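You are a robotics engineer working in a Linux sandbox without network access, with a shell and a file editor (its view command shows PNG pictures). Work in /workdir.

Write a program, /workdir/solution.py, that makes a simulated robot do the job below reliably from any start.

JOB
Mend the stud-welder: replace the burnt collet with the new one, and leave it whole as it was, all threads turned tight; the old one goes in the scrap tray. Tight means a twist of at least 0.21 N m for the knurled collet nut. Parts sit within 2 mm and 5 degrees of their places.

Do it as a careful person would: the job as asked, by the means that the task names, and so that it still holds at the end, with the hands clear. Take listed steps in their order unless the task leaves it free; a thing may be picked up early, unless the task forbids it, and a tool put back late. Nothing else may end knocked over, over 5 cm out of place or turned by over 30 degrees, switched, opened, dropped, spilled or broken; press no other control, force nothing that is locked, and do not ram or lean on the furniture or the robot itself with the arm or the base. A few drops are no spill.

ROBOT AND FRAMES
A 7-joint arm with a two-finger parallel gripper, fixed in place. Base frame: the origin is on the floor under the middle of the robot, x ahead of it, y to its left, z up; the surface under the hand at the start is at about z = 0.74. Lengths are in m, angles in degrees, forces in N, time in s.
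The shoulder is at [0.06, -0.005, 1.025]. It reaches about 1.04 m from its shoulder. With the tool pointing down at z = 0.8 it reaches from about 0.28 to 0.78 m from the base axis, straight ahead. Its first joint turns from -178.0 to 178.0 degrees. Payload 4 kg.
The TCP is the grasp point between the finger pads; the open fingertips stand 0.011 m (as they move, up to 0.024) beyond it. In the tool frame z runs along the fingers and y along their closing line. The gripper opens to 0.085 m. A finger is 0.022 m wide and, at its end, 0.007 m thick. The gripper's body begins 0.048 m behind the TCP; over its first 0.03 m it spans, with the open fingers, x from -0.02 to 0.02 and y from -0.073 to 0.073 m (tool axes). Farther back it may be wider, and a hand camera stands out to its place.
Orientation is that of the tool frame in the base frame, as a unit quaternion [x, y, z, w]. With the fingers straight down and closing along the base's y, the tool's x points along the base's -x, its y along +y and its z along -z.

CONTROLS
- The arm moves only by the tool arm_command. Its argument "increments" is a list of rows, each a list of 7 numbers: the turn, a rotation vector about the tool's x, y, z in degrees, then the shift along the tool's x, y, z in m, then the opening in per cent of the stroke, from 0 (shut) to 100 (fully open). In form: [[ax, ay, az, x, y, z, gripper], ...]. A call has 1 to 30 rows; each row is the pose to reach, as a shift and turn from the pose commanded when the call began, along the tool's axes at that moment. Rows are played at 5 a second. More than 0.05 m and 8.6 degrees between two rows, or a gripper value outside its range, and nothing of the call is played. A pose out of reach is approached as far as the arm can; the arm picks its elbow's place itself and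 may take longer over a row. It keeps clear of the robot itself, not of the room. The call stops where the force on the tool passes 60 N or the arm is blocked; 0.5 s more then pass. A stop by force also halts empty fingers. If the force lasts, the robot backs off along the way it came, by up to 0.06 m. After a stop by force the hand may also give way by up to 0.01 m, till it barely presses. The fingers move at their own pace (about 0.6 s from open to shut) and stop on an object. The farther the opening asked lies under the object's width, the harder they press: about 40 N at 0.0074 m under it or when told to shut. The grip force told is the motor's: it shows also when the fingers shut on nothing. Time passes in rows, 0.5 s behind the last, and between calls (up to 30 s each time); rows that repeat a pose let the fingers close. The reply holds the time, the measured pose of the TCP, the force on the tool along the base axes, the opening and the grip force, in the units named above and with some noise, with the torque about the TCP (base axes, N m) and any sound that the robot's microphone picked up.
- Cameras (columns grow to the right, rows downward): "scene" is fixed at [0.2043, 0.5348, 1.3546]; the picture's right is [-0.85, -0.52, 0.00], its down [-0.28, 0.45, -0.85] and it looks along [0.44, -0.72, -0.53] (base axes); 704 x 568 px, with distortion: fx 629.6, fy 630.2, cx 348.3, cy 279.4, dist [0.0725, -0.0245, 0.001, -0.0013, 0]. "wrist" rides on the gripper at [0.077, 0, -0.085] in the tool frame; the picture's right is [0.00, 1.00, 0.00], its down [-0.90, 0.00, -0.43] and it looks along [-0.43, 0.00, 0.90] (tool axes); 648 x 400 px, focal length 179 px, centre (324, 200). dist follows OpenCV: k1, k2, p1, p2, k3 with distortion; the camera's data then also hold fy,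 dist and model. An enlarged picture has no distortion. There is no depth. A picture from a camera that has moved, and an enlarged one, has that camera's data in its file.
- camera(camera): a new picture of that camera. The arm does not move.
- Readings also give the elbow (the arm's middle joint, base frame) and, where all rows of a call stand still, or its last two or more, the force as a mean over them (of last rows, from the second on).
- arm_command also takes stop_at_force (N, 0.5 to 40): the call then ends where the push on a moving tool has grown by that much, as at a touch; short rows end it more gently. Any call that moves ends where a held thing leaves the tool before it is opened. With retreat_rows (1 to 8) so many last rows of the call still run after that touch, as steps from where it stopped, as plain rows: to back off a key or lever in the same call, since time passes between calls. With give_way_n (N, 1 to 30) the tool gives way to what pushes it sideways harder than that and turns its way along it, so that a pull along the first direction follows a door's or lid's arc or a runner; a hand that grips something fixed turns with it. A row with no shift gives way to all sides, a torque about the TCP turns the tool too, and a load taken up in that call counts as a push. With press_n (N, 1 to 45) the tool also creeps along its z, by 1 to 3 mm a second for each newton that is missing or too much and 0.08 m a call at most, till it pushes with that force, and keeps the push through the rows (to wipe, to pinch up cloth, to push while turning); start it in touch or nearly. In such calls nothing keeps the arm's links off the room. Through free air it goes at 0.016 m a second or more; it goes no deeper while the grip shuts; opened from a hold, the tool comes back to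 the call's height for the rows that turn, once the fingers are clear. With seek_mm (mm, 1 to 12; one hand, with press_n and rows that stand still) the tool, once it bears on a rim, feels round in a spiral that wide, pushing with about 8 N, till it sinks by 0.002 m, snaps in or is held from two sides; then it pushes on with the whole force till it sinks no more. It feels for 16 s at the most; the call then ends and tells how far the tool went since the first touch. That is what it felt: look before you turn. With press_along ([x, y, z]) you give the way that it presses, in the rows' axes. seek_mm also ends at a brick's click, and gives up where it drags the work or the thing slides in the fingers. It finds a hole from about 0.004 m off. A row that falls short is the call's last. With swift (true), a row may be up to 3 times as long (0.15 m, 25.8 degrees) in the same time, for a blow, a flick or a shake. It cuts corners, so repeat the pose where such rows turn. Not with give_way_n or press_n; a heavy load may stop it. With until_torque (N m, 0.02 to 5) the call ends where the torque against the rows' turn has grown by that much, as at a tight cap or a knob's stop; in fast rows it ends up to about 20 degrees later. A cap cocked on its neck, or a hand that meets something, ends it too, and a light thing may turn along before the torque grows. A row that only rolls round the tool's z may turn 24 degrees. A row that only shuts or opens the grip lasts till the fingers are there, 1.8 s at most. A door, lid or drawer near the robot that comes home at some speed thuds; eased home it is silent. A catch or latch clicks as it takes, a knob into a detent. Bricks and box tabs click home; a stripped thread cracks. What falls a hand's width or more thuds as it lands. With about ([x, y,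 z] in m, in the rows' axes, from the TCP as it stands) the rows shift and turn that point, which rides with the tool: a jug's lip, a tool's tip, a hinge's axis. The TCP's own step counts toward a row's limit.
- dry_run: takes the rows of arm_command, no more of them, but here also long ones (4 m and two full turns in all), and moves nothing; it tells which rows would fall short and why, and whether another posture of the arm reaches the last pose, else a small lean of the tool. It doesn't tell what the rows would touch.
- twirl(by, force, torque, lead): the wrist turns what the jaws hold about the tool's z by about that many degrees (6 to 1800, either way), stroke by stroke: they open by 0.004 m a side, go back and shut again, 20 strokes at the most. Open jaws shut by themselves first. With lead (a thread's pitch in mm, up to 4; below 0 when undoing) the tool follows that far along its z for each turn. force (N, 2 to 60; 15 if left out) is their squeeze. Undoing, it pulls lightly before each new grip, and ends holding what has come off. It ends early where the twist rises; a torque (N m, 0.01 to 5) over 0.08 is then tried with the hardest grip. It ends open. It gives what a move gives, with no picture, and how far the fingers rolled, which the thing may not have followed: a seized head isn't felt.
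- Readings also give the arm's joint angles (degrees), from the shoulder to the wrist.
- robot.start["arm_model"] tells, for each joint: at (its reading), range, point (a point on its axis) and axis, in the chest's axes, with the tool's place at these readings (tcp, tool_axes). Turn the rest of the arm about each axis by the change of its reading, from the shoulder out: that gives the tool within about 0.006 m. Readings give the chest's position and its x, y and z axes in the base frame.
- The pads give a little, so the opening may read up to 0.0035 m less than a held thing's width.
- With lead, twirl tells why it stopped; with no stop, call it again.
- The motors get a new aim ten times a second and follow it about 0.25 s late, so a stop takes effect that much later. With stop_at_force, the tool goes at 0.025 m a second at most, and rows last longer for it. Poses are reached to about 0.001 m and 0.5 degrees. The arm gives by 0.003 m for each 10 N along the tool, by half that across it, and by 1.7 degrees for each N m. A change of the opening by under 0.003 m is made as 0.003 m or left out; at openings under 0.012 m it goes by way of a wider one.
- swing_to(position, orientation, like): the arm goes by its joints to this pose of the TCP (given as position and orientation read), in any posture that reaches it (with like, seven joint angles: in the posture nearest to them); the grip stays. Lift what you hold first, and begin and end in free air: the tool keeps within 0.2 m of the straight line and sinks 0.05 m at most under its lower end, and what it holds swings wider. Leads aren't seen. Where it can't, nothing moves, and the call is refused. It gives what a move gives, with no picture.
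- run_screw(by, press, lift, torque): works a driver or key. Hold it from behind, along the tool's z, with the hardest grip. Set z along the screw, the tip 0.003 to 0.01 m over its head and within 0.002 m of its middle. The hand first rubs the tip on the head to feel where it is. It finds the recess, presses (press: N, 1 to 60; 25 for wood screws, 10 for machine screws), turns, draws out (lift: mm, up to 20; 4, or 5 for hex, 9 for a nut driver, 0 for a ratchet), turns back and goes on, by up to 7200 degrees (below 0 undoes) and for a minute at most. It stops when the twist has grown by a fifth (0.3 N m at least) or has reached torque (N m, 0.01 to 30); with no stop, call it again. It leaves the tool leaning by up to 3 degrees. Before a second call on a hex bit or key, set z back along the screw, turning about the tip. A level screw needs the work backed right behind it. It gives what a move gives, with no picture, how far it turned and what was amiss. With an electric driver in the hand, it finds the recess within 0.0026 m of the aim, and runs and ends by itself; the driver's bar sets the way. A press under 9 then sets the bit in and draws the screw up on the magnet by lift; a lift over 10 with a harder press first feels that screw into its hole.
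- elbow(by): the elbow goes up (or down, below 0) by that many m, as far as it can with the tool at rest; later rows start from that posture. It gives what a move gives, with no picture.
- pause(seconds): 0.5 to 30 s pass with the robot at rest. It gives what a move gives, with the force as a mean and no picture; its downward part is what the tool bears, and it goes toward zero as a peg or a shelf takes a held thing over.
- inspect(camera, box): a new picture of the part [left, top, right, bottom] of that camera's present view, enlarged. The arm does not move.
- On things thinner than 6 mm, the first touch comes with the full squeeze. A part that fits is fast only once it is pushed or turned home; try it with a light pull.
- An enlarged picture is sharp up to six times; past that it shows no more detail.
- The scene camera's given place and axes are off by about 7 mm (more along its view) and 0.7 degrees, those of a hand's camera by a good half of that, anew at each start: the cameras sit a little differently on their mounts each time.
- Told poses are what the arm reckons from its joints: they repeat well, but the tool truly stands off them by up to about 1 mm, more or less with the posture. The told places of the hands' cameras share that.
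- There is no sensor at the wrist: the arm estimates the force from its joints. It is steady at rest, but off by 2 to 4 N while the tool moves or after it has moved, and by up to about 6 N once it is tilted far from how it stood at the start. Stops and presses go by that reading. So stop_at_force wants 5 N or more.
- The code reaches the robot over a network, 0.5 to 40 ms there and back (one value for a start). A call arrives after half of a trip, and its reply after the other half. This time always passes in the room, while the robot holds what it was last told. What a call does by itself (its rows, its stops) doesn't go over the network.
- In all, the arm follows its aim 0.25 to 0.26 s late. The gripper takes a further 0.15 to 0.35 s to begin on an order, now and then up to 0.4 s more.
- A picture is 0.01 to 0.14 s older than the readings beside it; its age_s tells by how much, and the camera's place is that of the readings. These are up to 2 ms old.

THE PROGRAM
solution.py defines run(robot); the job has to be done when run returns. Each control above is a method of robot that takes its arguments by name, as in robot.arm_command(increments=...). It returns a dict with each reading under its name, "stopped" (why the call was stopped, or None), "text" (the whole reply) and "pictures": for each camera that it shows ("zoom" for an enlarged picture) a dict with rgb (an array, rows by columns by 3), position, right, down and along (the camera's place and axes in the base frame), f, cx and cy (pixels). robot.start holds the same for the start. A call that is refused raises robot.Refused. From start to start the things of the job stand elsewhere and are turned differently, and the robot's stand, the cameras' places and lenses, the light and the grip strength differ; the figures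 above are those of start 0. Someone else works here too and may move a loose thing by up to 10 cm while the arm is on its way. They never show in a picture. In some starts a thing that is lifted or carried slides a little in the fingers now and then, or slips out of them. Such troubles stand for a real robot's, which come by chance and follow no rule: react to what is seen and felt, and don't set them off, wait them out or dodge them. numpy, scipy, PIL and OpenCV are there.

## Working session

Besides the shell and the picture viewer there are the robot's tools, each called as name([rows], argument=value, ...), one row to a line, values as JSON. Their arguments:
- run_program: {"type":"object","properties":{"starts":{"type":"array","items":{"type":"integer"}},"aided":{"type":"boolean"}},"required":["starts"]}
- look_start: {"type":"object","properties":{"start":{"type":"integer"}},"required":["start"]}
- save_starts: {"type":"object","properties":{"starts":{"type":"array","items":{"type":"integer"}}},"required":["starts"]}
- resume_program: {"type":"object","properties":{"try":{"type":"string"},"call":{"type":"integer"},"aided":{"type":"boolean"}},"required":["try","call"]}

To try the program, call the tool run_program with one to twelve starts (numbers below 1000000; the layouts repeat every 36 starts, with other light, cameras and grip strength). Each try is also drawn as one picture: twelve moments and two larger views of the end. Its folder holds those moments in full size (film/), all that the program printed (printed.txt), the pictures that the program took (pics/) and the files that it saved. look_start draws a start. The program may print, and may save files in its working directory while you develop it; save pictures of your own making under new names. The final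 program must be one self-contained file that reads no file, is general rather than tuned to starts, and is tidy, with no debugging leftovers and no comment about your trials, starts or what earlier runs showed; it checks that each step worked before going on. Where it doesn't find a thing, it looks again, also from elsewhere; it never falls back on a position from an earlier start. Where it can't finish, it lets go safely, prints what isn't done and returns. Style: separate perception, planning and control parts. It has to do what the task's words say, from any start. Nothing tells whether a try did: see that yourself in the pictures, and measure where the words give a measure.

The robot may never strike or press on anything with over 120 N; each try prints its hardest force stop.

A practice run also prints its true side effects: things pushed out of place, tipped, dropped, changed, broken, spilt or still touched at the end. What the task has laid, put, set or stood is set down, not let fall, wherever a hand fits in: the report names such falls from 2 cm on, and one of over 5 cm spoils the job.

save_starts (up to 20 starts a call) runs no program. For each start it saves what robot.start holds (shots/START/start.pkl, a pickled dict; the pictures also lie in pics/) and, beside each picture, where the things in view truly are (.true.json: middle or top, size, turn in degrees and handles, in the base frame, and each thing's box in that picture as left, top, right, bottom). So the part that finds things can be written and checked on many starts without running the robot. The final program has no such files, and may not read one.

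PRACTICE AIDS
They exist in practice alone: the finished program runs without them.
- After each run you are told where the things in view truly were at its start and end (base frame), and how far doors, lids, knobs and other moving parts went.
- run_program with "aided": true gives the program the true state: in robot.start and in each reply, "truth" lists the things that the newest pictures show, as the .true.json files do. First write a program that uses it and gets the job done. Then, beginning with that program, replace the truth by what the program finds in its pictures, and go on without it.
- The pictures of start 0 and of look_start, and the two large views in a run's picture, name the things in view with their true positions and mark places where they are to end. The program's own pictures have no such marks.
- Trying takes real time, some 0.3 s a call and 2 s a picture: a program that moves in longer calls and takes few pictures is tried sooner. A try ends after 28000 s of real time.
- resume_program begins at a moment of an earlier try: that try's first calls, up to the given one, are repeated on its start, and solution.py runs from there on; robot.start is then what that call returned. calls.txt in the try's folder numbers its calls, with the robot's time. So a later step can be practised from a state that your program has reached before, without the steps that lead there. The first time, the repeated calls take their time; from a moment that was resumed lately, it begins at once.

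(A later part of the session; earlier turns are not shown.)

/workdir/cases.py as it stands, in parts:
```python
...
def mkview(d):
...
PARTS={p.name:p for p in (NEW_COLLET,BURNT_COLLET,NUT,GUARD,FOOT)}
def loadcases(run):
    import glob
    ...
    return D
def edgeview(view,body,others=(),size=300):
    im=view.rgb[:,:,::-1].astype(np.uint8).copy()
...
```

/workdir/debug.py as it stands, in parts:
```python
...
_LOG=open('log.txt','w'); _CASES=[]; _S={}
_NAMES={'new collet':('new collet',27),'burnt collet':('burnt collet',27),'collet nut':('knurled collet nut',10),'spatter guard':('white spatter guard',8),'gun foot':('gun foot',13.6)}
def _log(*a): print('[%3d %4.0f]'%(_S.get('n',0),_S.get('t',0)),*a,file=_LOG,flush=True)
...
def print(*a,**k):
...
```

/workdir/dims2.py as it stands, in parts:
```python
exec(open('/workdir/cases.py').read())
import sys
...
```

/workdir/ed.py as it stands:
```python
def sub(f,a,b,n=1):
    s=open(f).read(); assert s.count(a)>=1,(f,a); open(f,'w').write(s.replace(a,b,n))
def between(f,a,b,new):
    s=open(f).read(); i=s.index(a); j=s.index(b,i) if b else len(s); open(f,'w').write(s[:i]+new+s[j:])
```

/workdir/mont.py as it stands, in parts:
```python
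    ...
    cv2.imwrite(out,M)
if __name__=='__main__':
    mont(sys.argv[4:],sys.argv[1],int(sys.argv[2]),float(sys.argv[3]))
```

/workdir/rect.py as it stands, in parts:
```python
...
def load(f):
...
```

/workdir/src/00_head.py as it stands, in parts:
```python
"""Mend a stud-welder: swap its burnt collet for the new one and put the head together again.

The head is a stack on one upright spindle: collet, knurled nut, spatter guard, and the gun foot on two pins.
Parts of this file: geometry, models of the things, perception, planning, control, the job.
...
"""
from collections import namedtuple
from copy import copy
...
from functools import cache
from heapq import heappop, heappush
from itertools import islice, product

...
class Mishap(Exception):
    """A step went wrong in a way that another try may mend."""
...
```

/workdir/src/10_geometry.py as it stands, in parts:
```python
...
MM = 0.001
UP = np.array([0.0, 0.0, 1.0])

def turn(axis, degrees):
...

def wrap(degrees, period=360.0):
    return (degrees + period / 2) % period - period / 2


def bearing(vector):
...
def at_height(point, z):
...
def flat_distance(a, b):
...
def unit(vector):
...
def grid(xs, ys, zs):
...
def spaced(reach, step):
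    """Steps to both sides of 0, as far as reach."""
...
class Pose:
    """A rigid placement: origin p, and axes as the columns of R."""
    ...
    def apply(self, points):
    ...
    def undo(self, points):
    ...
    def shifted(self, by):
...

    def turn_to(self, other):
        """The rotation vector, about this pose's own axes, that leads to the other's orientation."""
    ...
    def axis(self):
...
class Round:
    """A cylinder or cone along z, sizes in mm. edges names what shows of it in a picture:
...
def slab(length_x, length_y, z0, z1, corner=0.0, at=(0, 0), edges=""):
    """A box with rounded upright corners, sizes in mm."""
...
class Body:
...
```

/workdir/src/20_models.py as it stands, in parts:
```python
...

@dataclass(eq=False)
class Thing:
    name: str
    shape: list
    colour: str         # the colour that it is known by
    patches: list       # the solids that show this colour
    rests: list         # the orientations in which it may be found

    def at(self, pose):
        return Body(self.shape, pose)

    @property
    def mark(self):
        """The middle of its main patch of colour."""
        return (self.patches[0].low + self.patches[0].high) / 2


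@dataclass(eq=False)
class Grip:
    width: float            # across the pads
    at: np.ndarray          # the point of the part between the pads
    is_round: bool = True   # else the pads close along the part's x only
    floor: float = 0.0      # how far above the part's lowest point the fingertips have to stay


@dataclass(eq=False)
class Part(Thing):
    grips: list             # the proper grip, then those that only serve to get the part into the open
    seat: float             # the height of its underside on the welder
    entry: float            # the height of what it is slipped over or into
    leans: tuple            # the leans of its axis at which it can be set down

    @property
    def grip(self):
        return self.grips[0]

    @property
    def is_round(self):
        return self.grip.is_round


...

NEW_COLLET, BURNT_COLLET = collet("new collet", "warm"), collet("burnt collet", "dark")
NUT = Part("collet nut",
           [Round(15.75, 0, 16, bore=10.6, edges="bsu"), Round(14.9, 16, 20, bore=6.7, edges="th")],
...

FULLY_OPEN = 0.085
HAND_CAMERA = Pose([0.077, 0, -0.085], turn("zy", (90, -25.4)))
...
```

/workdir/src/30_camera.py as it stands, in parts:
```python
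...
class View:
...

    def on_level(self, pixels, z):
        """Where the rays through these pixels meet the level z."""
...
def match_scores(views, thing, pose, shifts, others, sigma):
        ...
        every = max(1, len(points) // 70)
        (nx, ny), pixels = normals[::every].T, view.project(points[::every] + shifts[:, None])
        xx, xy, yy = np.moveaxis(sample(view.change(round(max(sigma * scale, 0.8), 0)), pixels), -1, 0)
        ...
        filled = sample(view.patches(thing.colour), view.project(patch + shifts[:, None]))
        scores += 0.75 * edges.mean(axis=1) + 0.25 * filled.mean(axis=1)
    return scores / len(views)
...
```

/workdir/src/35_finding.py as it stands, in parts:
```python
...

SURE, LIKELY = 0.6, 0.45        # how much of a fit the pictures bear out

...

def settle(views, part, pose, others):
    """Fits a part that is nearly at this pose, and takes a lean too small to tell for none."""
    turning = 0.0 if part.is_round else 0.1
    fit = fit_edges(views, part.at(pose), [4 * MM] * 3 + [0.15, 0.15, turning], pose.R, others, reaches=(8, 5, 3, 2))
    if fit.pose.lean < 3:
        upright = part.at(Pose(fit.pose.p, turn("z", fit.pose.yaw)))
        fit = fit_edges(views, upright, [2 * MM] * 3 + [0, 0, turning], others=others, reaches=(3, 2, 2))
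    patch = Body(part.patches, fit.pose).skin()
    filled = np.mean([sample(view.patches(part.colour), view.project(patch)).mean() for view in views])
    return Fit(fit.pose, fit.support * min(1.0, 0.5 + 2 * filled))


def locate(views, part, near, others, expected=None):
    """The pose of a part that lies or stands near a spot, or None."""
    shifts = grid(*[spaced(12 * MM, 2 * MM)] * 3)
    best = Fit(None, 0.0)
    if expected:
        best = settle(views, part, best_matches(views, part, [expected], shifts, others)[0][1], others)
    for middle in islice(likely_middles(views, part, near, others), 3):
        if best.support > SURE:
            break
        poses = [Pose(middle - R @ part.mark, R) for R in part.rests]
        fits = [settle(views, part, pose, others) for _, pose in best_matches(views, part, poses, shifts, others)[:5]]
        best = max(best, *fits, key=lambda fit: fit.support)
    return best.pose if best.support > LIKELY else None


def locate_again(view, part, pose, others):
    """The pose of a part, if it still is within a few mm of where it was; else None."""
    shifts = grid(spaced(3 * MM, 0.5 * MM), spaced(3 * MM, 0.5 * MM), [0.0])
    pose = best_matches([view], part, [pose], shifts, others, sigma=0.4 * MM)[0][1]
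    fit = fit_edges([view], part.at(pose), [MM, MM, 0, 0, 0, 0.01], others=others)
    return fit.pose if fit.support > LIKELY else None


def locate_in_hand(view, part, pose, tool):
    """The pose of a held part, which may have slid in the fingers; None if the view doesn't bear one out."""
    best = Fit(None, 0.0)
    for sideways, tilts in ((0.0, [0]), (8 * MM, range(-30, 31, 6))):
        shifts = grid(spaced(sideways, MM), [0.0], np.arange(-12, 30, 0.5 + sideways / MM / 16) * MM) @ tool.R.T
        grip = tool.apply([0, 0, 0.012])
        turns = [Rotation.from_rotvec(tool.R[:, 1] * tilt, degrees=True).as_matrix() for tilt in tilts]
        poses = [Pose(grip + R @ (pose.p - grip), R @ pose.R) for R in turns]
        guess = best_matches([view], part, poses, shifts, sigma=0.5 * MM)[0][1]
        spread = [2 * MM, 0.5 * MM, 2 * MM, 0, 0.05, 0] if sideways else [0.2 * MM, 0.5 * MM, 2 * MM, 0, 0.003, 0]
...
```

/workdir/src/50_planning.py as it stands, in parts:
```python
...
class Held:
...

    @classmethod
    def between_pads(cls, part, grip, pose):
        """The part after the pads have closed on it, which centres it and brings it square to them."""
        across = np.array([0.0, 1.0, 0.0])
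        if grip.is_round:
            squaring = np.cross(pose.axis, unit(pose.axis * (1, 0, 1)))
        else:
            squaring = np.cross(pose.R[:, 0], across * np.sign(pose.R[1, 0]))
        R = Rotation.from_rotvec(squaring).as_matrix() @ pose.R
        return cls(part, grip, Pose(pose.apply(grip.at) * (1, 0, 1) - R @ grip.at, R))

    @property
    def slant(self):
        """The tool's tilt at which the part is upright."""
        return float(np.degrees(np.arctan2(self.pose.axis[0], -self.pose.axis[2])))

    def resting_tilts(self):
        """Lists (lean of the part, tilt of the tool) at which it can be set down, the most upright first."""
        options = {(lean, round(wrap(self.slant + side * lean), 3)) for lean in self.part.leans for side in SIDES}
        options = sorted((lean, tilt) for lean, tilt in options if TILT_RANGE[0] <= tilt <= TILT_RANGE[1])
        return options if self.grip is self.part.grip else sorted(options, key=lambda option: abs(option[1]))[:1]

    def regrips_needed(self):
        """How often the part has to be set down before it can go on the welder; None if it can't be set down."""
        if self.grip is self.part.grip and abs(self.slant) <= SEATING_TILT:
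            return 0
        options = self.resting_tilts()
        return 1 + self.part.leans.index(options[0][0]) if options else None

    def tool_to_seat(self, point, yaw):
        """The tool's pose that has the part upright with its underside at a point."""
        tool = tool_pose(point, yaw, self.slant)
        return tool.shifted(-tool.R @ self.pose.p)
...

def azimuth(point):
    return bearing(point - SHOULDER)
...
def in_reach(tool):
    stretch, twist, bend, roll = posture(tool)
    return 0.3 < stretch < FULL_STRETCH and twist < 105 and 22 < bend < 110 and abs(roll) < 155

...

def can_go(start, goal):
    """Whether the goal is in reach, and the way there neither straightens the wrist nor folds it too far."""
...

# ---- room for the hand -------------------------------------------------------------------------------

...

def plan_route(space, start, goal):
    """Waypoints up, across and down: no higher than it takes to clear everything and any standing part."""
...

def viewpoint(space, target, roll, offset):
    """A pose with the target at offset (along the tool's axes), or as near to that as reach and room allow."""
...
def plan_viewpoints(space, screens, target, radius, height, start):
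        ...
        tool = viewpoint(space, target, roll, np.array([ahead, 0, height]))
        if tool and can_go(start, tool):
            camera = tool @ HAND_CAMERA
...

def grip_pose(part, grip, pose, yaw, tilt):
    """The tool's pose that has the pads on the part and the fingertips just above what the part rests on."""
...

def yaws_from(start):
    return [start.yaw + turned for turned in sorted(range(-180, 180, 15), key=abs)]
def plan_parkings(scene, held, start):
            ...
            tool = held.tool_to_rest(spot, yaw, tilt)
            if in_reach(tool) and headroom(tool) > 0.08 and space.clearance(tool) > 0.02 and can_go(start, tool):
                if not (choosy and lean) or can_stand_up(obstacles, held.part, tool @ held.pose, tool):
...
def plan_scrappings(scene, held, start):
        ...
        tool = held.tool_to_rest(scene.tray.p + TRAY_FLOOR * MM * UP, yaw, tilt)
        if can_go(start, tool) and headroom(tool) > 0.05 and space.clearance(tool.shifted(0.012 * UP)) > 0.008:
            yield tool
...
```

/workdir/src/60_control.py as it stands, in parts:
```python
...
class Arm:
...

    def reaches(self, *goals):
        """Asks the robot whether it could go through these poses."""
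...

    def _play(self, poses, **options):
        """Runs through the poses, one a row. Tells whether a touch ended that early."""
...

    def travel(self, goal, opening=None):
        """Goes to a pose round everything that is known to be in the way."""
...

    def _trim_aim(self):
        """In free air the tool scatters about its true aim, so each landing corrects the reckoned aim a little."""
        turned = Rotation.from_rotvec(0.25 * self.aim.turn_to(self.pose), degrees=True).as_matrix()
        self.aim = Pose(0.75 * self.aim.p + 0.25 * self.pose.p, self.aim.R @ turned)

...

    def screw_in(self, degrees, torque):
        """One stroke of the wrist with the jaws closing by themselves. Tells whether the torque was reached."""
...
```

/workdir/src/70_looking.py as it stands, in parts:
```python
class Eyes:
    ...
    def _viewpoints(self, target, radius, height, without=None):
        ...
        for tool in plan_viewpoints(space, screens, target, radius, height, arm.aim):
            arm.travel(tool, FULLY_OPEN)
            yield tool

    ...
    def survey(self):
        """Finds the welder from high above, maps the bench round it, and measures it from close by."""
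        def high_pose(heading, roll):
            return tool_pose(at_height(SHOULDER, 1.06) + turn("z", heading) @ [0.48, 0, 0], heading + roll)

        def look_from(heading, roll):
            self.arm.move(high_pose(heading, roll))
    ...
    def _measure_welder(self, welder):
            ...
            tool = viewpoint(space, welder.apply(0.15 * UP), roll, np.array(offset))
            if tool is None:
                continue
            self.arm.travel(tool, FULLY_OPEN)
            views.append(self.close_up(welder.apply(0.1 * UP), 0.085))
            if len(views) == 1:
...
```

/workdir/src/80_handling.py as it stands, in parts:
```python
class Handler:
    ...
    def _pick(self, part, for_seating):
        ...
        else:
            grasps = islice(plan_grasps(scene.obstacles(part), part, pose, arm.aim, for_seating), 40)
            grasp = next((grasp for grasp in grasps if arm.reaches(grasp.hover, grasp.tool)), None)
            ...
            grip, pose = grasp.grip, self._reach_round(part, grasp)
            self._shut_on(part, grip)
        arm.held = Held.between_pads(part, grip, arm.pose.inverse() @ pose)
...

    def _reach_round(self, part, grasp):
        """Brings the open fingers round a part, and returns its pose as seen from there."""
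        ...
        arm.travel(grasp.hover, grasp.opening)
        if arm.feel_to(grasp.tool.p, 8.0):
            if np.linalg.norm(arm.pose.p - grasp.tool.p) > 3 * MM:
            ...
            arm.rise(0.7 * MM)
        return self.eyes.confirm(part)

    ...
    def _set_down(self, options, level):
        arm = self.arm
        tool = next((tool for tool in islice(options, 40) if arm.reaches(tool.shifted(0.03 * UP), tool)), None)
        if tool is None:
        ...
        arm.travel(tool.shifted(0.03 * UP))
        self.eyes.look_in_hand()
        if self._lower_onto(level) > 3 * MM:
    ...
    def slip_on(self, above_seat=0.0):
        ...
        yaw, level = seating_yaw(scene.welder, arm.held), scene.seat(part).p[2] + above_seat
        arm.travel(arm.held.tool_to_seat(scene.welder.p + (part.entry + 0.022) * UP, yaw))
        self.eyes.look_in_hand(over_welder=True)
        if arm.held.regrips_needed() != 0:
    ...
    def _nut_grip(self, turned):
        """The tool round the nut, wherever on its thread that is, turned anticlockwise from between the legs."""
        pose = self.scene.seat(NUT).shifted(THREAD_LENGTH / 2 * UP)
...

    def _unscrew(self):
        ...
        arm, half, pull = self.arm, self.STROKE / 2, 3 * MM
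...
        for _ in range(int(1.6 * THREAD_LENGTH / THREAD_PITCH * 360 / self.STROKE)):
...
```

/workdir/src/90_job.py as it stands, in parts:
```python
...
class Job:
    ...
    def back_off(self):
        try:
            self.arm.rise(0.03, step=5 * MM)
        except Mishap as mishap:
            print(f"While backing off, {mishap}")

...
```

View /workdir/v/a.png

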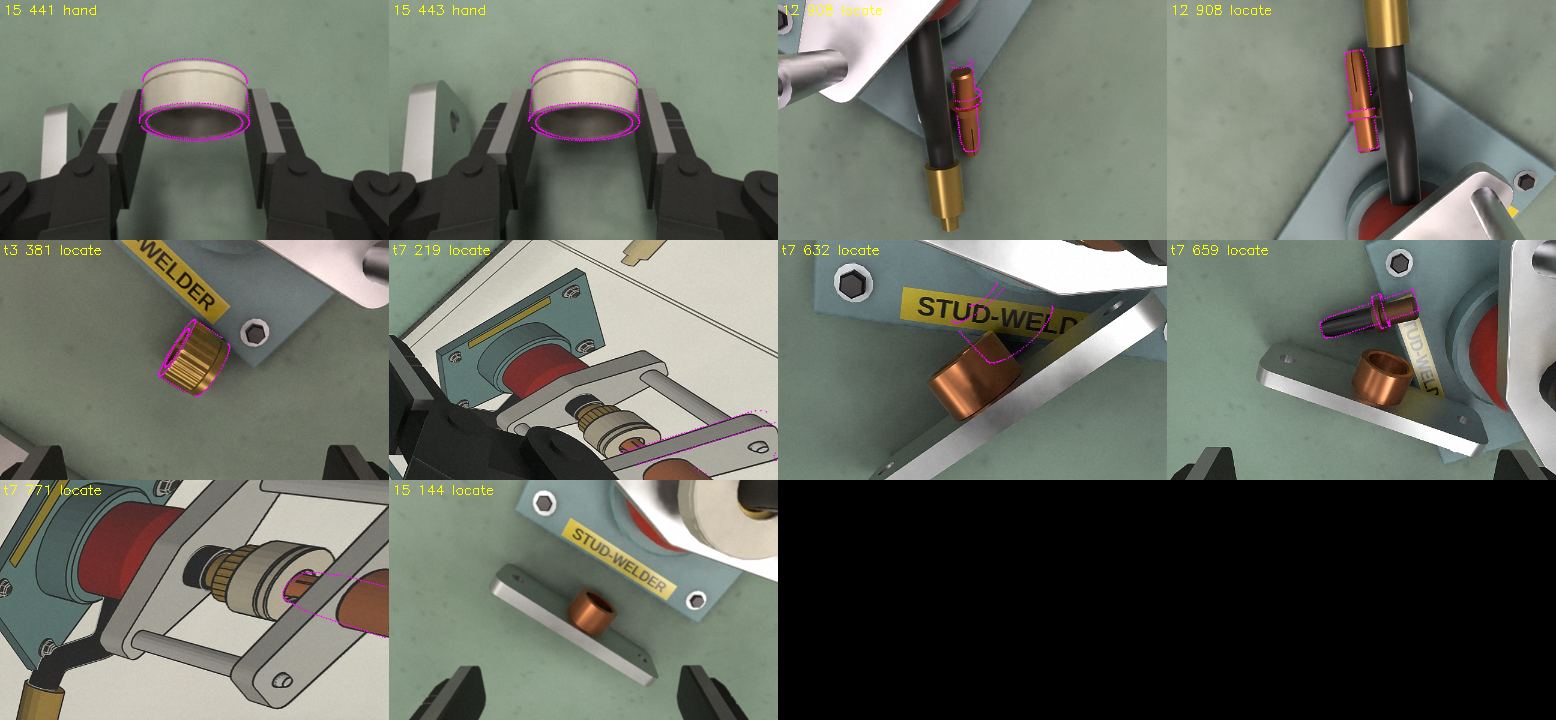

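```bash
cd /workdir && python3 - <<'E'
from ed import *
f='src/10_geometry.py'
sub(f,"UP = np.array([0.0, 0.0, 1.0])","X_AXIS, Y_AXIS, UP = np.eye(3)")
sub(f,"def wrap(",'''def turn_about(vector, degrees=1.0):
    return Rotation.from_rotvec(np.multiply(vector, degrees), degrees=True).as_matrix()


def wrap(''')
sub(f,"    def turn_to(self",'''    def turned(self, R, about):
        """This pose, turned by R about a point."""
        return Pose(about + R @ (self.p - about), R @ self.R)

    def turn_to(self''')
f='src/20_models.py'
between(f,'@dataclass(eq=False)\nclass Grip','STACK =','''@dataclass(eq=False)
class Grip:
    width: float                # across the pads
    at: np.ndarray              # the point of the part between the pads
    line: np.ndarray = None     # along which the pads close; None for any line that is square to the part's axis
    spares: tuple = ()          # solids of the part that the fingers have to keep off


@dataclass(eq=False)
class Part(Thing):
    grips: list         # the proper grip, then those that only serve to get the part into the open
    seat: float         # the height of its underside on the welder
    entry: float        # the height of what it is slipped over or into
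    leans: tuple        # the leans of its axis at which it can be set down

    @property
    def grip(self):
        return self.grips[0]

    @property
    def is_round(self):
        return self.grip.line is None


def grip(width, z, y=0, **more):
    return Grip(width * MM, np.array([0, y, z]) * MM, **more)


def round_rests(lying):
    return [np.eye(3), turn("y", 180)] + [turn("yz", (lying, yaw)) for yaw in range(0, 360, 15)]


def collet(name, colour):
    shape = [Round(5.8, 0, 17.4, edges="bs"), Round(9, 17.4, 21.9, edges="tbs"), Round(5.9, 21.9, 47.8, edges="s"),
             Round(5.9, 47.8, 53.9, top_radius=4.62, edges="ts")]
    return Part(name, shape, colour, [Round(5, 26, 48)], round_rests(97),
                [grip(12, 41), grip(18, 20), grip(54, 27, line=UP)],
                seat=78 * MM, entry=95 * MM, leans=(0, 97))


NEW_COLLET, BURNT_COLLET = collet("new collet", "warm"), collet("burnt collet", "dark")
NUT = Part("collet nut",
           [Round(15.75, 0, 16, bore=10.6, edges="bsu"), Round(14.9, 16, 20, bore=6.7, edges="th")],
           "warm", [Round(15, 2, 18, bore=11)], round_rests(90),
           [grip(32, 12), grip(20, 10, line=UP)],
           seat=85 * MM, entry=132 * MM, leans=(0, 90, 180))
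GUARD = Part("spatter guard",
             [Round(19.7, 0, 12.8, bore=17.3, edges="bsu"), Round(19.9, 12.8, 15.8, bore=8.35, edges="th")],
             "pale", [Round(19, 8, 15, bore=12)], round_rests(90),
             [grip(40, 9), grip(16, 8, line=UP)],
             seat=93 * MM, entry=132 * MM, leans=(0, 90, 180))
FOOT_PLATE = slab(38.2, 128, 0, 9, corner=8.2, edges="tb")
FOOT = Part("gun foot",
            [FOOT_PLATE, Round(14.9, 9, 26.1, bore=10.9, edges="tsh"),
             *(Round(4.15, 5, 9.01, at=(0, 52 * side), edges="t") for side in SIDES)],
            "warm", [Round(14.5, 12, 26, bore=11)],
            [turn("yz", (lean, yaw)) for lean in (0, 90, -90) for yaw in range(0, 180, 6)],
            [grip(38, 7, line=X_AXIS), grip(30, 21.5, spares=(FOOT_PLATE,)), grip(26, 13, line=UP),
             *(grip(38, 7, 42 * side, line=X_AXIS) for side in SIDES), *(grip(9, 4.5, 38 * side, line=UP) for side in SIDES)],
            seat=122.3 * MM, entry=134 * MM, leans=(0,))
''')

f='src/50_planning.py'
between(f,'    @classmethod\n    def between_pads','    def tool_to_seat','''    @classmethod
    def between_pads(cls, part, grip, pose):
        """The part after the pads have closed on it, which centres it and brings it square to them."""
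        if grip.line is None:
            squaring = np.cross(pose.axis, unit(pose.axis * (1, 0, 1)))
        else:
            line = pose.R @ grip.line
            squaring = np.cross(line, Y_AXIS * np.sign(line[1]))
        middle = pose.apply(grip.at)
        return cls(part, grip, pose.turned(turn_about(np.degrees(squaring)), middle).shifted(-middle[1] * Y_AXIS))

    @property
    def slant(self):
        """The tool's tilt at which the part is upright."""
        return tilt_that_raises(self.pose.axis)

    def resting_tilts(self):
        """Lists (lean of the part, tilt of the tool) at which it can be set down, the most upright first."""
        if abs(self.pose.axis[1]) > 0.7:
            options = {(90, 0.0 if self.part.is_round else wrap(tilt_that_raises(self.pose.R[:, 0]), 180))}
        else:
            options = {(lean, round(wrap(self.slant + side * lean), 3)) for lean in self.part.leans for side in SIDES}
        return sorted((lean, tilt) for lean, tilt in options if TILT_RANGE[0] <= tilt <= TILT_RANGE[1])

    def regrips_needed(self):
        """How often the part has to be set down before it can go on the welder; None if it can't be set down."""
        if self.grip is self.part.grip and abs(self.slant) <= SEATING_TILT:
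            return 0
        options = self.resting_tilts()
        return 1 + round(options[0][0] / 90) if options else None

''')
sub(f,"def azimuth(",'''def untilted(tool):
    return tool_pose(tool.p, tool.yaw)


def tilt_that_raises(vector):
    """The tool's tilt at which a vector, given along the tool's axes, points up."""
    return bearing((-vector[2], vector[0]))


def high_pose(heading, roll):
    """A pose far above everything on the bench."""
    return tool_pose(at_height(SHOULDER, 1.06) + turn("z", heading) @ [0.48, 0, 0], heading + roll)


def azimuth(''')
sub(f,"twist < 105 and 22 < bend < 110 and abs(roll) < 155","twist < 95 and 25 < bend < 110 and abs(roll) < 152")
between(f,'def can_go','# ---- room','''def is_easy(tool):
    """Whether the wrist can pass through a pose without being straightened, wrung or folded too far."""
    _, twist, bend, _ = posture(tool)
    return twist < 105 and 18 < bend < 114


''')
between(f,'def plan_route','def viewpoint','''def plan_routes(space, start, goal):
    """Yields ways to a goal that the wrist can follow: the direct one, then one with the fingers down on the way."""
    for stops in ([goal], [untilted(start), untilted(goal), goal]):
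        route = over_obstacles(space, [start] + path_through(start, stops, 0.02)) + [goal]
        if all(is_easy(tool) for tool in route[3:]):
            yield route


def over_obstacles(space, line):
    """The line of poses, raised no higher than it takes to clear everything and any standing part."""
    ends = [line[0].p[2], line[-1].p[2]]
    needed = np.array([space.lifted_clear(Pose(at_height(tool.p, min(ends)), tool.R)).p[2] for tool in line])
    wished = np.maximum(needed, [tool.p[2] + BENCH + 0.06 - space.lowest(tool) for tool in line])
    wished[[0, -1]] = np.maximum(wished[[0, -1]], ends)
    places = np.array([tool.p[:2] for tool in line])
    ramps = (wished - np.linalg.norm(places[:, None] - places, axis=2)).max(axis=1)
    ceiling = [tool.p[2] + headroom(tool) for tool in line]
    heights = np.maximum(ndimage.maximum_filter1d(needed, 3), np.minimum(ramps, ceiling))
    return [Pose(at_height(tool.p, z), tool.R) for tool, z in zip(line, heights)]


''')
sub(f,"if tool and can_go(start, tool):","if tool:")
between(f,'def grip_pose','def yaws_from','''def closing_lines(grip, pose):
    """The lines along which the pads may close on a part, as far as they are fairly level."""
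    if grip.line is None:
        level = unit(np.cross(UP, pose.axis)) if 2 < pose.lean < 178 else pose.R[:, 0]
        lines = [turn_about(pose.axis, angle) @ level for angle in range(0, 360, 15)]
    else:
        lines = [side * pose.R @ grip.line for side in SIDES]
    return [line for line in lines if abs(line[2]) < 0.55]


def grip_pose(grip, pose, line, tilt, floor):
    """The tool's pose that has the pads well round the part, and the fingertips just above the floor."""
    down, tip = unit(line[2] * line - UP), fingertip(grip.width)
    tool = Pose(pose.apply(grip.at), np.column_stack([np.cross(line, down), line, down]) @ turn("y", tilt))
    tool = tool.shifted((PAD_WIDTH / 2 - tip) * tool.axis)
    corners = grid([-PAD_WIDTH / 2, PAD_WIDTH / 2], np.array(SIDES) * (grip.width / 2 + 0.012), [tip])
    return tool.shifted(max(0.0, floor + MM - tool.apply(corners)[:, 2].min()) * UP)


def squeezed_in(grasp, pose):
    """Yields (drawback, grasp): the grasp itself, then narrower, shallower and sidelong ones that still hold."""
    grip, tool = grasp.grip, grasp.tool
    for aside, back, spare in product((0, -7, 7), (0, 3, 6, 9), (20, 7)):
        moved = Pose(tool.apply(np.array([aside, 0, -back]) * MM), tool.R)
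        x, _, z = moved.undo(pose.apply(grip.at))
        if abs(x) < PAD_WIDTH / 2 - MM and z < fingertip(grip.width) - 2 * MM:
            yield abs(aside) / 3 + back / 3 + (spare < 10), Grasp(grip, moved, grip.width + spare * MM)


def rough_grasps(part, pose, start, for_seating):
    """Yields (cost, grasp) for all that is in reach. A part that lies is best taken so that it can be stood up."""
    floor = part.at(pose).underside()
    for grip in part.grips:
        for line, tilt in product(closing_lines(grip, pose), (0, -8, 8, -15, 15, -24, 24, -30, -35, 35, 45, 55, 62)):
            grasp = Grasp(grip, grip_pose(grip, pose, line, tilt, floor), grip.width)
            held = grasp.holding(part, pose)
            regrips = held.regrips_needed()
            if regrips is not None and in_reach(grasp.tool) and headroom(grasp.tool) > 0.035:
                cost = abs(tilt) / 12 + 8 * abs(line[2]) + 6 * (grip is not part.grip)
                cost += winding(start, grasp.tool) / 400 + max(abs(posture(grasp.tool).roll) - 115, 0) / 20
                if for_seating and regrips:
                    cost += 12 * regrips + abs(held.resting_tilts()[0][1]) / 10
                yield cost, grasp


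def plan_grasps(obstacles, part, pose, start, for_seating=True):
    """Yields the ways to take a part that the hand has room for, the best first."""
    obstacles = obstacles[(obstacles[:, 2] > part.at(pose).underside() + 2 * MM)
                          & (np.linalg.norm(obstacles - pose.p, axis=1) < 0.45)]

    @cache
    def space(grip, opening):
        return Space(np.vstack([obstacles, *(Body([solid], pose).skin() for solid in grip.spares)]), opening)

    def room(grasp):
        tool, shut, opened = grasp.tool, space(grasp.grip, grasp.grip.width), space(grasp.grip, grasp.opening)
        if shut.lowest(tool) < BENCH - MM or shut.clearance(tool) < 0.5 * MM:
            return 0.0
        return min(opened.clearance(stage) for stage in (tool, tool.shifted(-0.02 * tool.axis), grasp.hover))

    ready = []
    for cost, rough in sorted(rough_grasps(part, pose, start, for_seating), key=lambda option: option[0]):
        while ready and ready[0][0] <= cost:
            yield ready.pop(0)[1]
        for drawback, grasp in squeezed_in(rough, pose):
            if (gap := room(grasp)) > MM:
                insort(ready, (cost + drawback + 3 * (1 - gap / Space.PLENTY) ** 3, grasp), key=lambda option: option[0])
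                break
    yield from (grasp for _, grasp in ready)


''')
sub(f," and space.clearance(tool) > 0.02 and can_go(start, tool):"," and space.clearance(tool) > 0.02:")
sub(f,"if can_go(start, tool) and headroom(tool) > 0.05","if in_reach(tool) and headroom(tool) > 0.05")
sub('src/20_models.py',"FULLY_OPEN = 0.085","FULLY_OPEN, PAD_WIDTH = 0.085, 0.022")
sub('src/00_head.py',"from heapq import heappop, heappush\n","")
sub('src/00_head.py',"from collections","from bisect import insort\nfrom collections")

f='src/60_control.py'
between(f,'    def reaches','    def _play','''    def _can_follow(self, poses):
        rows = self._rows(path_through(self.aim, poses, 0.03))
        picked = np.unique(np.linspace(0, len(rows) - 1, 30).round().astype(int))
        return "would fall short" not in self.robot.dry_run(increments=[rows[i] for i in picked])

''')
between(f,'    def travel','    def _trim_aim','''    def travel(self, goal, opening=None, onward=()):
        """Goes to a pose round everything that is known to be in the way, if the arm can get there and on to the
        onward poses. Tells whether it went."""
        opening = self.opening if self.held or opening is None else opening
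        routes = plan_routes(Space(self.scene.obstacles(), max(opening, self.width), self.held), self.aim, goal)
        route = next((route for route in routes if self._can_follow([*route, *onward])), None)
        if route is None:
            return False
        if opening != self.opening and route[0].p[2] > self.aim.p[2] + 5 * MM:
            self.move(route.pop(0))
        self.opening = opening
        self.move(*route)
        if abs(self.joints[6] - posture(self.aim).roll) > 12:
            self._read(self.robot.elbow(by=0.2))
        self._trim_aim()
        return True

''')
sub(f,'''        turned = Rotation.from_rotvec(0.25 * self.aim.turn_to(self.pose), degrees=True).as_matrix()
''','''        turned = turn_about(self.aim.turn_to(self.pose), 0.25)
''')
sub(f,'''    def screw_in(''','''    def untangle(self):
        """Turns the wrist back, high above the bench, if it has gone over to its other side."""
        if abs(self.joints[4]) > 125 or self.joints[5] < 0:
            goal = high_pose(azimuth(self.aim.p), -90)
            self.rise(goal.p[2] - self.aim.p[2])
            self.swing_to(goal)

    def screw_in(''')
sub('src/90_job.py',"            self.arm.rise(0.03, step=5 * MM)\n","            self.arm.rise(0.03, step=5 * MM)\n            self.arm.untangle()\n")

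f='src/70_looking.py'
sub(f,'''            arm.travel(tool, FULLY_OPEN)
            yield tool''','''            if arm.travel(tool, FULLY_OPEN):
                yield tool''')
between(f,"        def high_pose","        def look_from","")
sub(f,'''            if tool is None:
                continue
            self.arm.travel(tool, FULLY_OPEN)
''','''            if not (tool and self.arm.travel(tool, FULLY_OPEN)):
                continue
''')

f='src/80_handling.py'
between(f,"            grasps = islice(plan_grasps","            self._shut_on(part, grip)",'''            grasps = islice(plan_grasps(scene.obstacles(part), part, pose, arm.aim, for_seating), 30)
            grip, pose = self._reach_round(part, grasps)
''')
between(f,"    def _reach_round","        if arm.feel_to(grasp.tool.p",'''    def _reach_round(self, part, grasps):
        """Brings the open fingers round a part, in the first grasp that the arm reaches. Returns that one's grip,
        and the part's pose as seen from there."""
        arm = self.arm
        grasp = next((grasp for grasp in grasps if arm.travel(grasp.hover, grasp.opening, [grasp.tool])), None)
        if grasp is None:
            self.scene.lose(part, self.scene.parts[part])
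            raise Mishap(f"the hand can't get at the {part.name}")
''')
sub(f,"        return self.eyes.confirm(part)","        return grasp.grip, self.eyes.confirm(part)")
between(f,"        tool = next((tool for tool in islice(options","        self.eyes.look_in_hand()",'''        if not any(arm.travel(tool.shifted(0.03 * UP), onward=[tool]) for tool in islice(options, 30)):
            raise Mishap(f"the hand finds no way to set the {arm.held.part.name} down")
''')
sub(f,'''        arm.travel(arm.held.tool_to_seat(scene.welder.p + (part.entry + 0.022) * UP, yaw))
''','''        if not arm.travel(arm.held.tool_to_seat(scene.welder.p + (part.entry + 0.022) * UP, yaw)):
            self.park()
            raise Mishap(f"the hand can't bring the {part.name} over the welder")
''')
sub(f,'''        pose = self.scene.seat(NUT).shifted(THREAD_LENGTH / 2 * UP)
        return grip_pose(NUT, NUT.grip, pose, seating_yaw(self.scene.welder) + turned, 0)
''','''        point = self.scene.seat(NUT).p + (THREAD_LENGTH + MM + fingertip(NUT.grip.width)) * UP
        return tool_pose(point, seating_yaw(self.scene.welder) + turned)
''')
sub(f,"self._reach_round(NUT, Grasp(NUT.grip, self._nut_grip(0), NUT.grip.width + 0.01))","self._reach_round(NUT, [Grasp(NUT.grip, self._nut_grip(0), NUT.grip.width + 0.01)])")

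f='src/35_finding.py'
between(f,'def settle(','def locate_again','''def settle(views, part, pose, others):
    """Fits a part that is nearly at this pose, and takes a lean too small to tell for none."""
    turning = 0.0 if part.is_round else 0.1
    fit = fit_edges(views, part.at(pose), [4 * MM] * 3 + [0.15, 0.15, turning], pose.R, others, reaches=(8, 5, 3, 2))
    if abs(fit.pose.axis[2]) > np.cos(np.radians(3)):
        level = Pose(fit.pose.p, turn("yz", (180 * (fit.pose.lean > 90), fit.pose.yaw)))
        fit = fit_edges(views, part.at(level), [2 * MM] * 3 + [0, 0, turning], others=others, reaches=(3, 2, 2))
    return Fit(fit.pose, fit.support * credibility(views, part, fit.pose, others))


def credibility(views, part, pose, others):
    """Less than 1 for a pose at which the part is hidden, lacks its colour, or is sunk into something."""
    patch, body = Body(part.patches, pose).skin(), part.at(pose)
    shown = [sample(view.patches(part.colour) * ~view.silhouette(view.screens), view.project(patch)).ravel()
             * ~np.any([other.hides(patch, view.camera.p, MM) for other in others], axis=0) for view in views]
    sunk = BENCH - body.underside()
    return min(1.0, 0.5 + 2 * np.mean(shown)) * float(np.interp(sunk, [2 * MM, 8 * MM], [1, 0.5]))


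def locate(views, part, near, others, expected=None):
    """The fit of a part that lies or stands near a spot."""
    def best_of(poses, count):
        matches = best_matches(views, part, poses, grid(*[spaced(12 * MM, 2 * MM)] * 3), others)
        return max((settle(views, part, pose, others) for _, pose in matches[:count]), key=lambda fit: fit.support)

    best = best_of([expected], 1) if expected else Fit(None, 0.0)
    for middle in islice(likely_middles(views, part, near, others), 3):
        if best.support > SURE:
            break
        fit = best_of([Pose(middle - R @ part.mark, R) for R in part.rests], 5)
        if fit.support < SURE:
            leans = [turn_about(turn("z", yaw)[0], lean) for lean in (14, 28) for yaw in range(0, 360, 45)]
            leaning = best_of([fit.pose.turned(R, fit.pose.apply(part.mark)) for R in leans], 4)
            fit = max(fit, leaning, key=lambda fit: fit.support)
        best = max(best, fit, key=lambda fit: fit.support)
    return best


''')
sub(f,'''        grip = tool.apply([0, 0, 0.012])
        turns = [Rotation.from_rotvec(tool.R[:, 1] * tilt, degrees=True).as_matrix() for tilt in tilts]
        poses = [Pose(grip + R @ (pose.p - grip), R @ pose.R) for R in turns]
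''','''        poses = [pose.turned(turn_about(tool.R[:, 1], tilt), tool.apply([0, 0, 0.012])) for tilt in tilts]
''')
sub(f," * ~view.silhouette(view.screens), view.project(patch))",", view.project(patch))")
sub(f,"SURE, LIKELY = 0.6, 0.45 ","SURE, LIKELY = 0.75, 0.55 ")
E
cat > ev_loc.py <<'E'
exec(open('/workdir/cases.py').read())
import sys,time
NAMES={'new collet':('new collet',27),'burnt collet':('burnt collet',27),'collet nut':('knurled collet nut',10),'spatter guard':('white spatter guard',8),'gun foot':('gun foot',13.6)}
def truth(c):
    n,h=NAMES[c['part'].name]
    return next((t for t in c['truth'] or [] if t['name']==n),None),h
if __name__=='__main__':
  for run in sys.argv[1:]:
    for c in loadcases(run)['cases']:
        if c['kind']!='locate' or not c['views']: continue
        t,h=truth(c); there=t and flat_distance(t['centre'],c['near'])<0.06
        t0=time.time(); fit=locate(c['views'],c['part'],c['near'],c['others'],c['pose'])
        err=np.linalg.norm(fit.pose.apply([0,0,h*MM])-t['centre'])*1000 if t and fit.pose else 999
        print(run,c['n'],c['part'].name.replace(' ','_'),'there' if there else 'absent','good' if err<3 and abs(fit.pose.lean-t['tilt'])<6 else 'bad','%.2f'%fit.support,'err %.1f'%err,'lean',fit.pose and round(fit.pose.lean),t and t['tilt'],'%.1fs'%(time.time()-t0),flush=True)
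E
(timeout 570 python3 ev_loc.py 025_start3 025_start15 > /tmp/e1.txt 2>&1 &) ; timeout 570 python3 ev_loc.py 025_start12 025_start7 > /tmp/e2.txt 2>&1; sleep 5; cat /tmp/e1.txt /tmp/e2.txt > /tmp/e.txt; wc -l /tmp/e.txt; tail -3 /tmp/e1.txt
```

```text
54 /tmp/e.txt
025_start3 547 burnt_collet there good 0.76 err 0.7 lean 98 96 0.2s
025_start3 565 burnt_collet there good 0.77 err 0.4 lean 0 0 0.2s
025_start3 585 burnt_collet there good 0.83 err 0.5 lean 97 97 1.4s
```

```bash
cd /workdir && cat /tmp/e2.txt | tail -30; free -m; ls -la runs/025_start12/cases.pkl
```

```text
025_start12 34 new_collet absent bad 0.32 err 206.5 lean 98 0 6.7s
025_start12 38 new_collet absent bad 0.35 err 213.3 lean 95 0 6.9s
025_start12 42 new_collet there good 0.90 err 1.1 lean 0 0 1.6s
025_start12 62 gun_foot there good 0.91 err 1.5 lean 0 0 5.6s
025_start12 82 gun_foot absent bad 0.47 err 506.8 lean 125 0 18.4s
025_start12 86 gun_foot absent bad 0.00 err 999.0 lean None 0 0.0s
025_start12 90 gun_foot there good 0.93 err 0.9 lean 0 0 5.3s
025_start12 110 gun_foot there good 0.90 err 1.2 lean 0 0 5.9s
025_start12 124 gun_foot absent good 0.93 err 0.9 lean 0 0 6.2s
025_start12 160 spatter_guard there good 0.88 err 1.3 lean 0 0 1.6s
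025_start12 181 spatter_guard there good 0.88 err 1.4 lean 0 0 1.6s
025_start12 203 spatter_guard there good 0.88 err 0.6 lean 0 0 1.7s
025_start12 223 spatter_guard absent bad 0.00 err 999.0 lean None None 0.1s
025_start12 227 spatter_guard absent bad 0.00 err 999.0 lean None 180 0.1s
025_start12 232 spatter_guard absent bad 0.38 err 999.0 lean 90 None 4.6s
025_start12 237 spatter_guard absent bad 0.30 err 1150.2 lean 106 180 4.9s
025_start12 246 spatter_guard absent bad 0.61 err 825.8 lean 90 180 6.1s
025_start12 253 spatter_guard absent bad 0.60 err 876.2 lean 89 180 7.2s
025_start12 270 spatter_guard absent bad 0.00 err 999.0 lean None 180 0.1s
025_start12 275 spatter_guard absent bad 0.38 err 926.7 lean 58 180 7.2s
025_start12 281 spatter_guard absent bad 0.00 err 999.0 lean None None 0.1s
025_start12 286 spatter_guard absent bad 0.00 err 999.0 lean None 180 0.1s
               total        used        free      shared  buff/cache   available
Mem:            3987         274        3811          13          48        3712
Swap:              0           0           0
-rw-r--r-- 1 agent agent 142107903 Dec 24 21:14 runs/025_start12/cases.pkl
```

```bash
cd /workdir && python3 - <<'E'
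from ed import *
between('cases.py','def loadcases','def edgeview','''def cases(run,want=lambda c:True):
    import glob
    D=pickle.load(open(glob.glob(f'/workdir/runs/{run}*')[0]+'/cases.pkl','rb'))
    for c in D['cases']:
        if not want(c): continue
        c=dict(c); c['views']=[mkview(v) for v in c['views']]; c['part']=PARTS[c['part']]
        for k in ('pose','result','welder','tool'):
            if c.get(k): c[k]=Pose(*c[k])
        c['parts']={PARTS[k]:Pose(*v) for k,v in c['parts'].items()}
        c['others']=[Body(WELDER_BARE,c['welder'])]+[p.at(x) for p,x in c['parts'].items() if p is not c['part']]
        yield c
''')
sub('ev_loc.py',"loadcases(run)['cases']","cases(run,lambda c:c['kind']=='locate')")
E
export OMP_NUM_THREADS=1 OPENBLAS_NUM_THREADS=1; cat > prof.py <<'E'
exec(open('/workdir/cases.py').read())
import cProfile,pstats
c=next(cases('025_start12',lambda c:c['n']==82))
cProfile.run("locate(c['views'],c['part'],c['near'],c['others'],c['pose'])",'/tmp/p')
pstats.Stats('/tmp/p').sort_stats('cumtime').print_stats(16)
E
python3 prof.py | tail -22 | cut -c1-140
```

```text
   Ordered by: cumulative time
   List reduced from 226 to 16 due to restriction <16>

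   ncalls  tottime  percall  cumtime  percall filename:lineno(function)
        1    0.000    0.000   16.823   16.823 {built-in method builtins.exec}
        1    0.000    0.000   16.823   16.823 <string>:1(<module>)
        1    0.001    0.001   16.823   16.823 <string>:767(locate)
        6    0.000    0.000   16.759    2.793 <string>:769(best_of)
        6    0.006    0.001   14.947    2.491 <string>:615(best_matches)
      318    3.383    0.011   14.934    0.047 <string>:595(match_scores)
     4090    2.802    0.001    4.646    0.001 <string>:454(project)
      894    0.103    0.000    3.962    0.004 <string>:517(visible_edges)
   135514    3.231    0.000    3.231    0.000 {method 'reduce' of 'numpy.ufunc' objects}
     1532    0.700    0.000    2.472    0.002 <string>:469(contains)
     6528    0.798    0.000    2.420    0.000 <string>:217(hides)
55244/39764    0.012    0.000    1.820    0.000 {built-in method builtins.max}
       33    0.000    0.000    1.811    0.055 <string>:771(<genexpr>)
       27    0.001    0.000    1.811    0.067 <string>:748(settle)
    23197    1.771    0.000    1.776    0.000 <string>:91(undo)
```

```bash
cd /workdir && python3 - <<'E'
from ed import *
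f='src/30_camera.py'
sub(f,'''    def on_level(''','''    def sweep(self, image, points, shifts):
        """The image's values at the points, for each of the shifts; 0 outside the picture."""
        q, dq = self.camera.undo(points).astype(np.float32), (shifts @ self.camera.R).astype(np.float32)
        gain = self.f / np.maximum(q[:, 2] + dq[:, 2:], 1e-3)
        columns, rows = ((q[:, i] + dq[:, i:i + 1]) * gain + np.float32(self.centre[i] - 0.5) for i in (0, 1))
        return cv2.remap(image, columns, rows, cv2.INTER_LINEAR)

    def on_level(''')
between(f,"        (nx, ny), pixels = normals","        scores += ",'''        nx, ny = normals[::every].T.astype(np.float32)
        xx, xy, yy = cv2.split(view.sweep(view.change(round(max(sigma * scale, 0.8), 0)), points[::every], shifts))
        across = np.maximum(nx * nx * xx + 2 * nx * ny * xy + ny * ny * yy, 0)
        edges = np.tanh(np.sqrt(across) / 0.08) * np.square(np.square(across / (xx + yy + 1e-9)))
        filled = view.sweep(view.patches(thing.colour), patch, shifts)
''')
E
export OMP_NUM_THREADS=1 OPENBLAS_NUM_THREADS=1; python3 prof.py | tail -22 | cut -c1-140 | head -14;  (timeout 540 python3 ev_loc.py 025_start3 025_start15 > /tmp/e1.txt 2>&1 &) ; timeout 540 python3 ev_loc.py 025_start12 025_start7 > /tmp/e2.txt 2>&1; cat /tmp/e1.txt /tmp/e2.txt > /tmp/e.txt; wc -l /tmp/e.txt; grep good /tmp/e.txt | awk '{print $6}' | sort | uniq -c | tr '\n' ' '; echo; grep ' bad' /tmp/e.txt | awk '$6>0.5 || $4=="there"'
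```

```text
   Ordered by: cumulative time
   List reduced from 229 to 16 due to restriction <16>

   ncalls  tottime  percall  cumtime  percall filename:lineno(function)
        1    0.000    0.000    7.849    7.849 {built-in method builtins.exec}
        1    0.000    0.000    7.849    7.849 <string>:1(<module>)
        1    0.001    0.001    7.849    7.849 <string>:774(locate)
        6    0.000    0.000    7.788    1.298 <string>:776(best_of)
        6    0.004    0.001    6.051    1.008 <string>:622(best_matches)
      318    0.882    0.003    6.042    0.019 <string>:602(match_scores)
      894    0.096    0.000    3.844    0.004 <string>:524(visible_edges)
     6528    0.779    0.000    2.371    0.000 <string>:217(hides)
     1272    0.237    0.000    1.871    0.001 <string>:458(sweep)
55244/39764    0.010    0.000    1.744    0.000 {built-in method builtins.max}
223 /tmp/e.txt
      1 0.52       1 0.63       1 0.65       1 0.67       3 0.68       1 0.69       3 0.71       2 0.72       4 0.73       2 0.74       4 0.75       7 0.76       6 0.77       4 0.78       5 0.79       2 0.80       3 0.81       8 0.82      10 0.83       7 0.84       4 0.85       4 0.86       6 0.87       6 0.88       3 0.89       3 0.90       4 0.91       1 0.92       2 0.93 
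025_start3 194 spatter_guard absent bad 0.66 err 1314.0 lean 90 90 1.6s
025_start15 245 gun_foot absent bad 0.54 err 434.3 lean 65 90 7.4s
025_start15 300 gun_foot absent bad 0.55 err 438.1 lean 65 90 7.1s
025_start15 342 gun_foot absent bad 0.55 err 438.9 lean 65 90 7.4s
025_start15 398 spatter_guard absent bad 0.67 err 74.3 lean 77 180 3.0s
025_start15 412 spatter_guard absent bad 0.66 err 65.5 lean 78 180 3.1s
025_start15 425 spatter_guard absent bad 0.64 err 73.3 lean 77 180 3.1s
025_start15 430 spatter_guard there bad 0.75 err 0.6 lean 0 180 0.7s
025_start15 546 spatter_guard absent bad 0.56 err 197.4 lean 76 0 2.9s
025_start15 565 spatter_guard absent bad 0.69 err 201.2 lean 78 0 3.0s
025_start12 246 spatter_guard absent bad 0.59 err 823.7 lean 92 180 2.5s
025_start7 52 gun_foot there bad 0.67 err 3.5 lean 77 86 7.5s
025_start7 56 gun_foot absent bad 0.55 err 343.9 lean 103 86 7.6s
025_start7 98 gun_foot there bad 0.67 err 3.9 lean 76 86 8.8s
025_start7 156 gun_foot absent bad 0.58 err 346.0 lean 105 86 7.8s
025_start7 194 gun_foot absent bad 0.57 err 331.7 lean 63 86 7.2s
025_start7 206 gun_foot absent bad 0.96 err 490.2 lean 90 86 2.0s
025_start7 219 gun_foot absent bad 0.86 err 469.2 lean 94 86 1.9s
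025_start7 224 gun_foot absent bad 0.54 err 442.0 lean 121 86 7.1s
025_start7 232 gun_foot absent bad 0.91 err 498.5 lean 89 86 1.6s
025_start7 532 collet_nut absent bad 0.65 err 744.9 lean 94 98 2.2s
025_start7 548 collet_nut absent bad 0.55 err 747.7 lean 76 98 2.4s
025_start7 627 collet_nut absent bad 0.64 err 735.2 lean 83 98 2.7s
025_start7 632 collet_nut absent bad 0.52 err 737.4 lean 87 98 3.0s
025_start7 637 collet_nut absent bad 0.53 err 744.5 lean 85 98 3.2s
025_start7 701 new_collet there bad 0.49 err 86.8 lean 101 29 2.5s
025_start7 715 new_collet there bad 0.37 err 37.9 lean 121 97 2.8s
025_start7 727 new_collet there bad 0.49 err 32.6 lean 97 97 2.5s
025_start7 741 new_collet there bad 0.42 err 21.8 lean 95 97 2.6s
025_start7 753 new_collet absent bad 0.70 err 407.9 lean 150 97 2.3s
```

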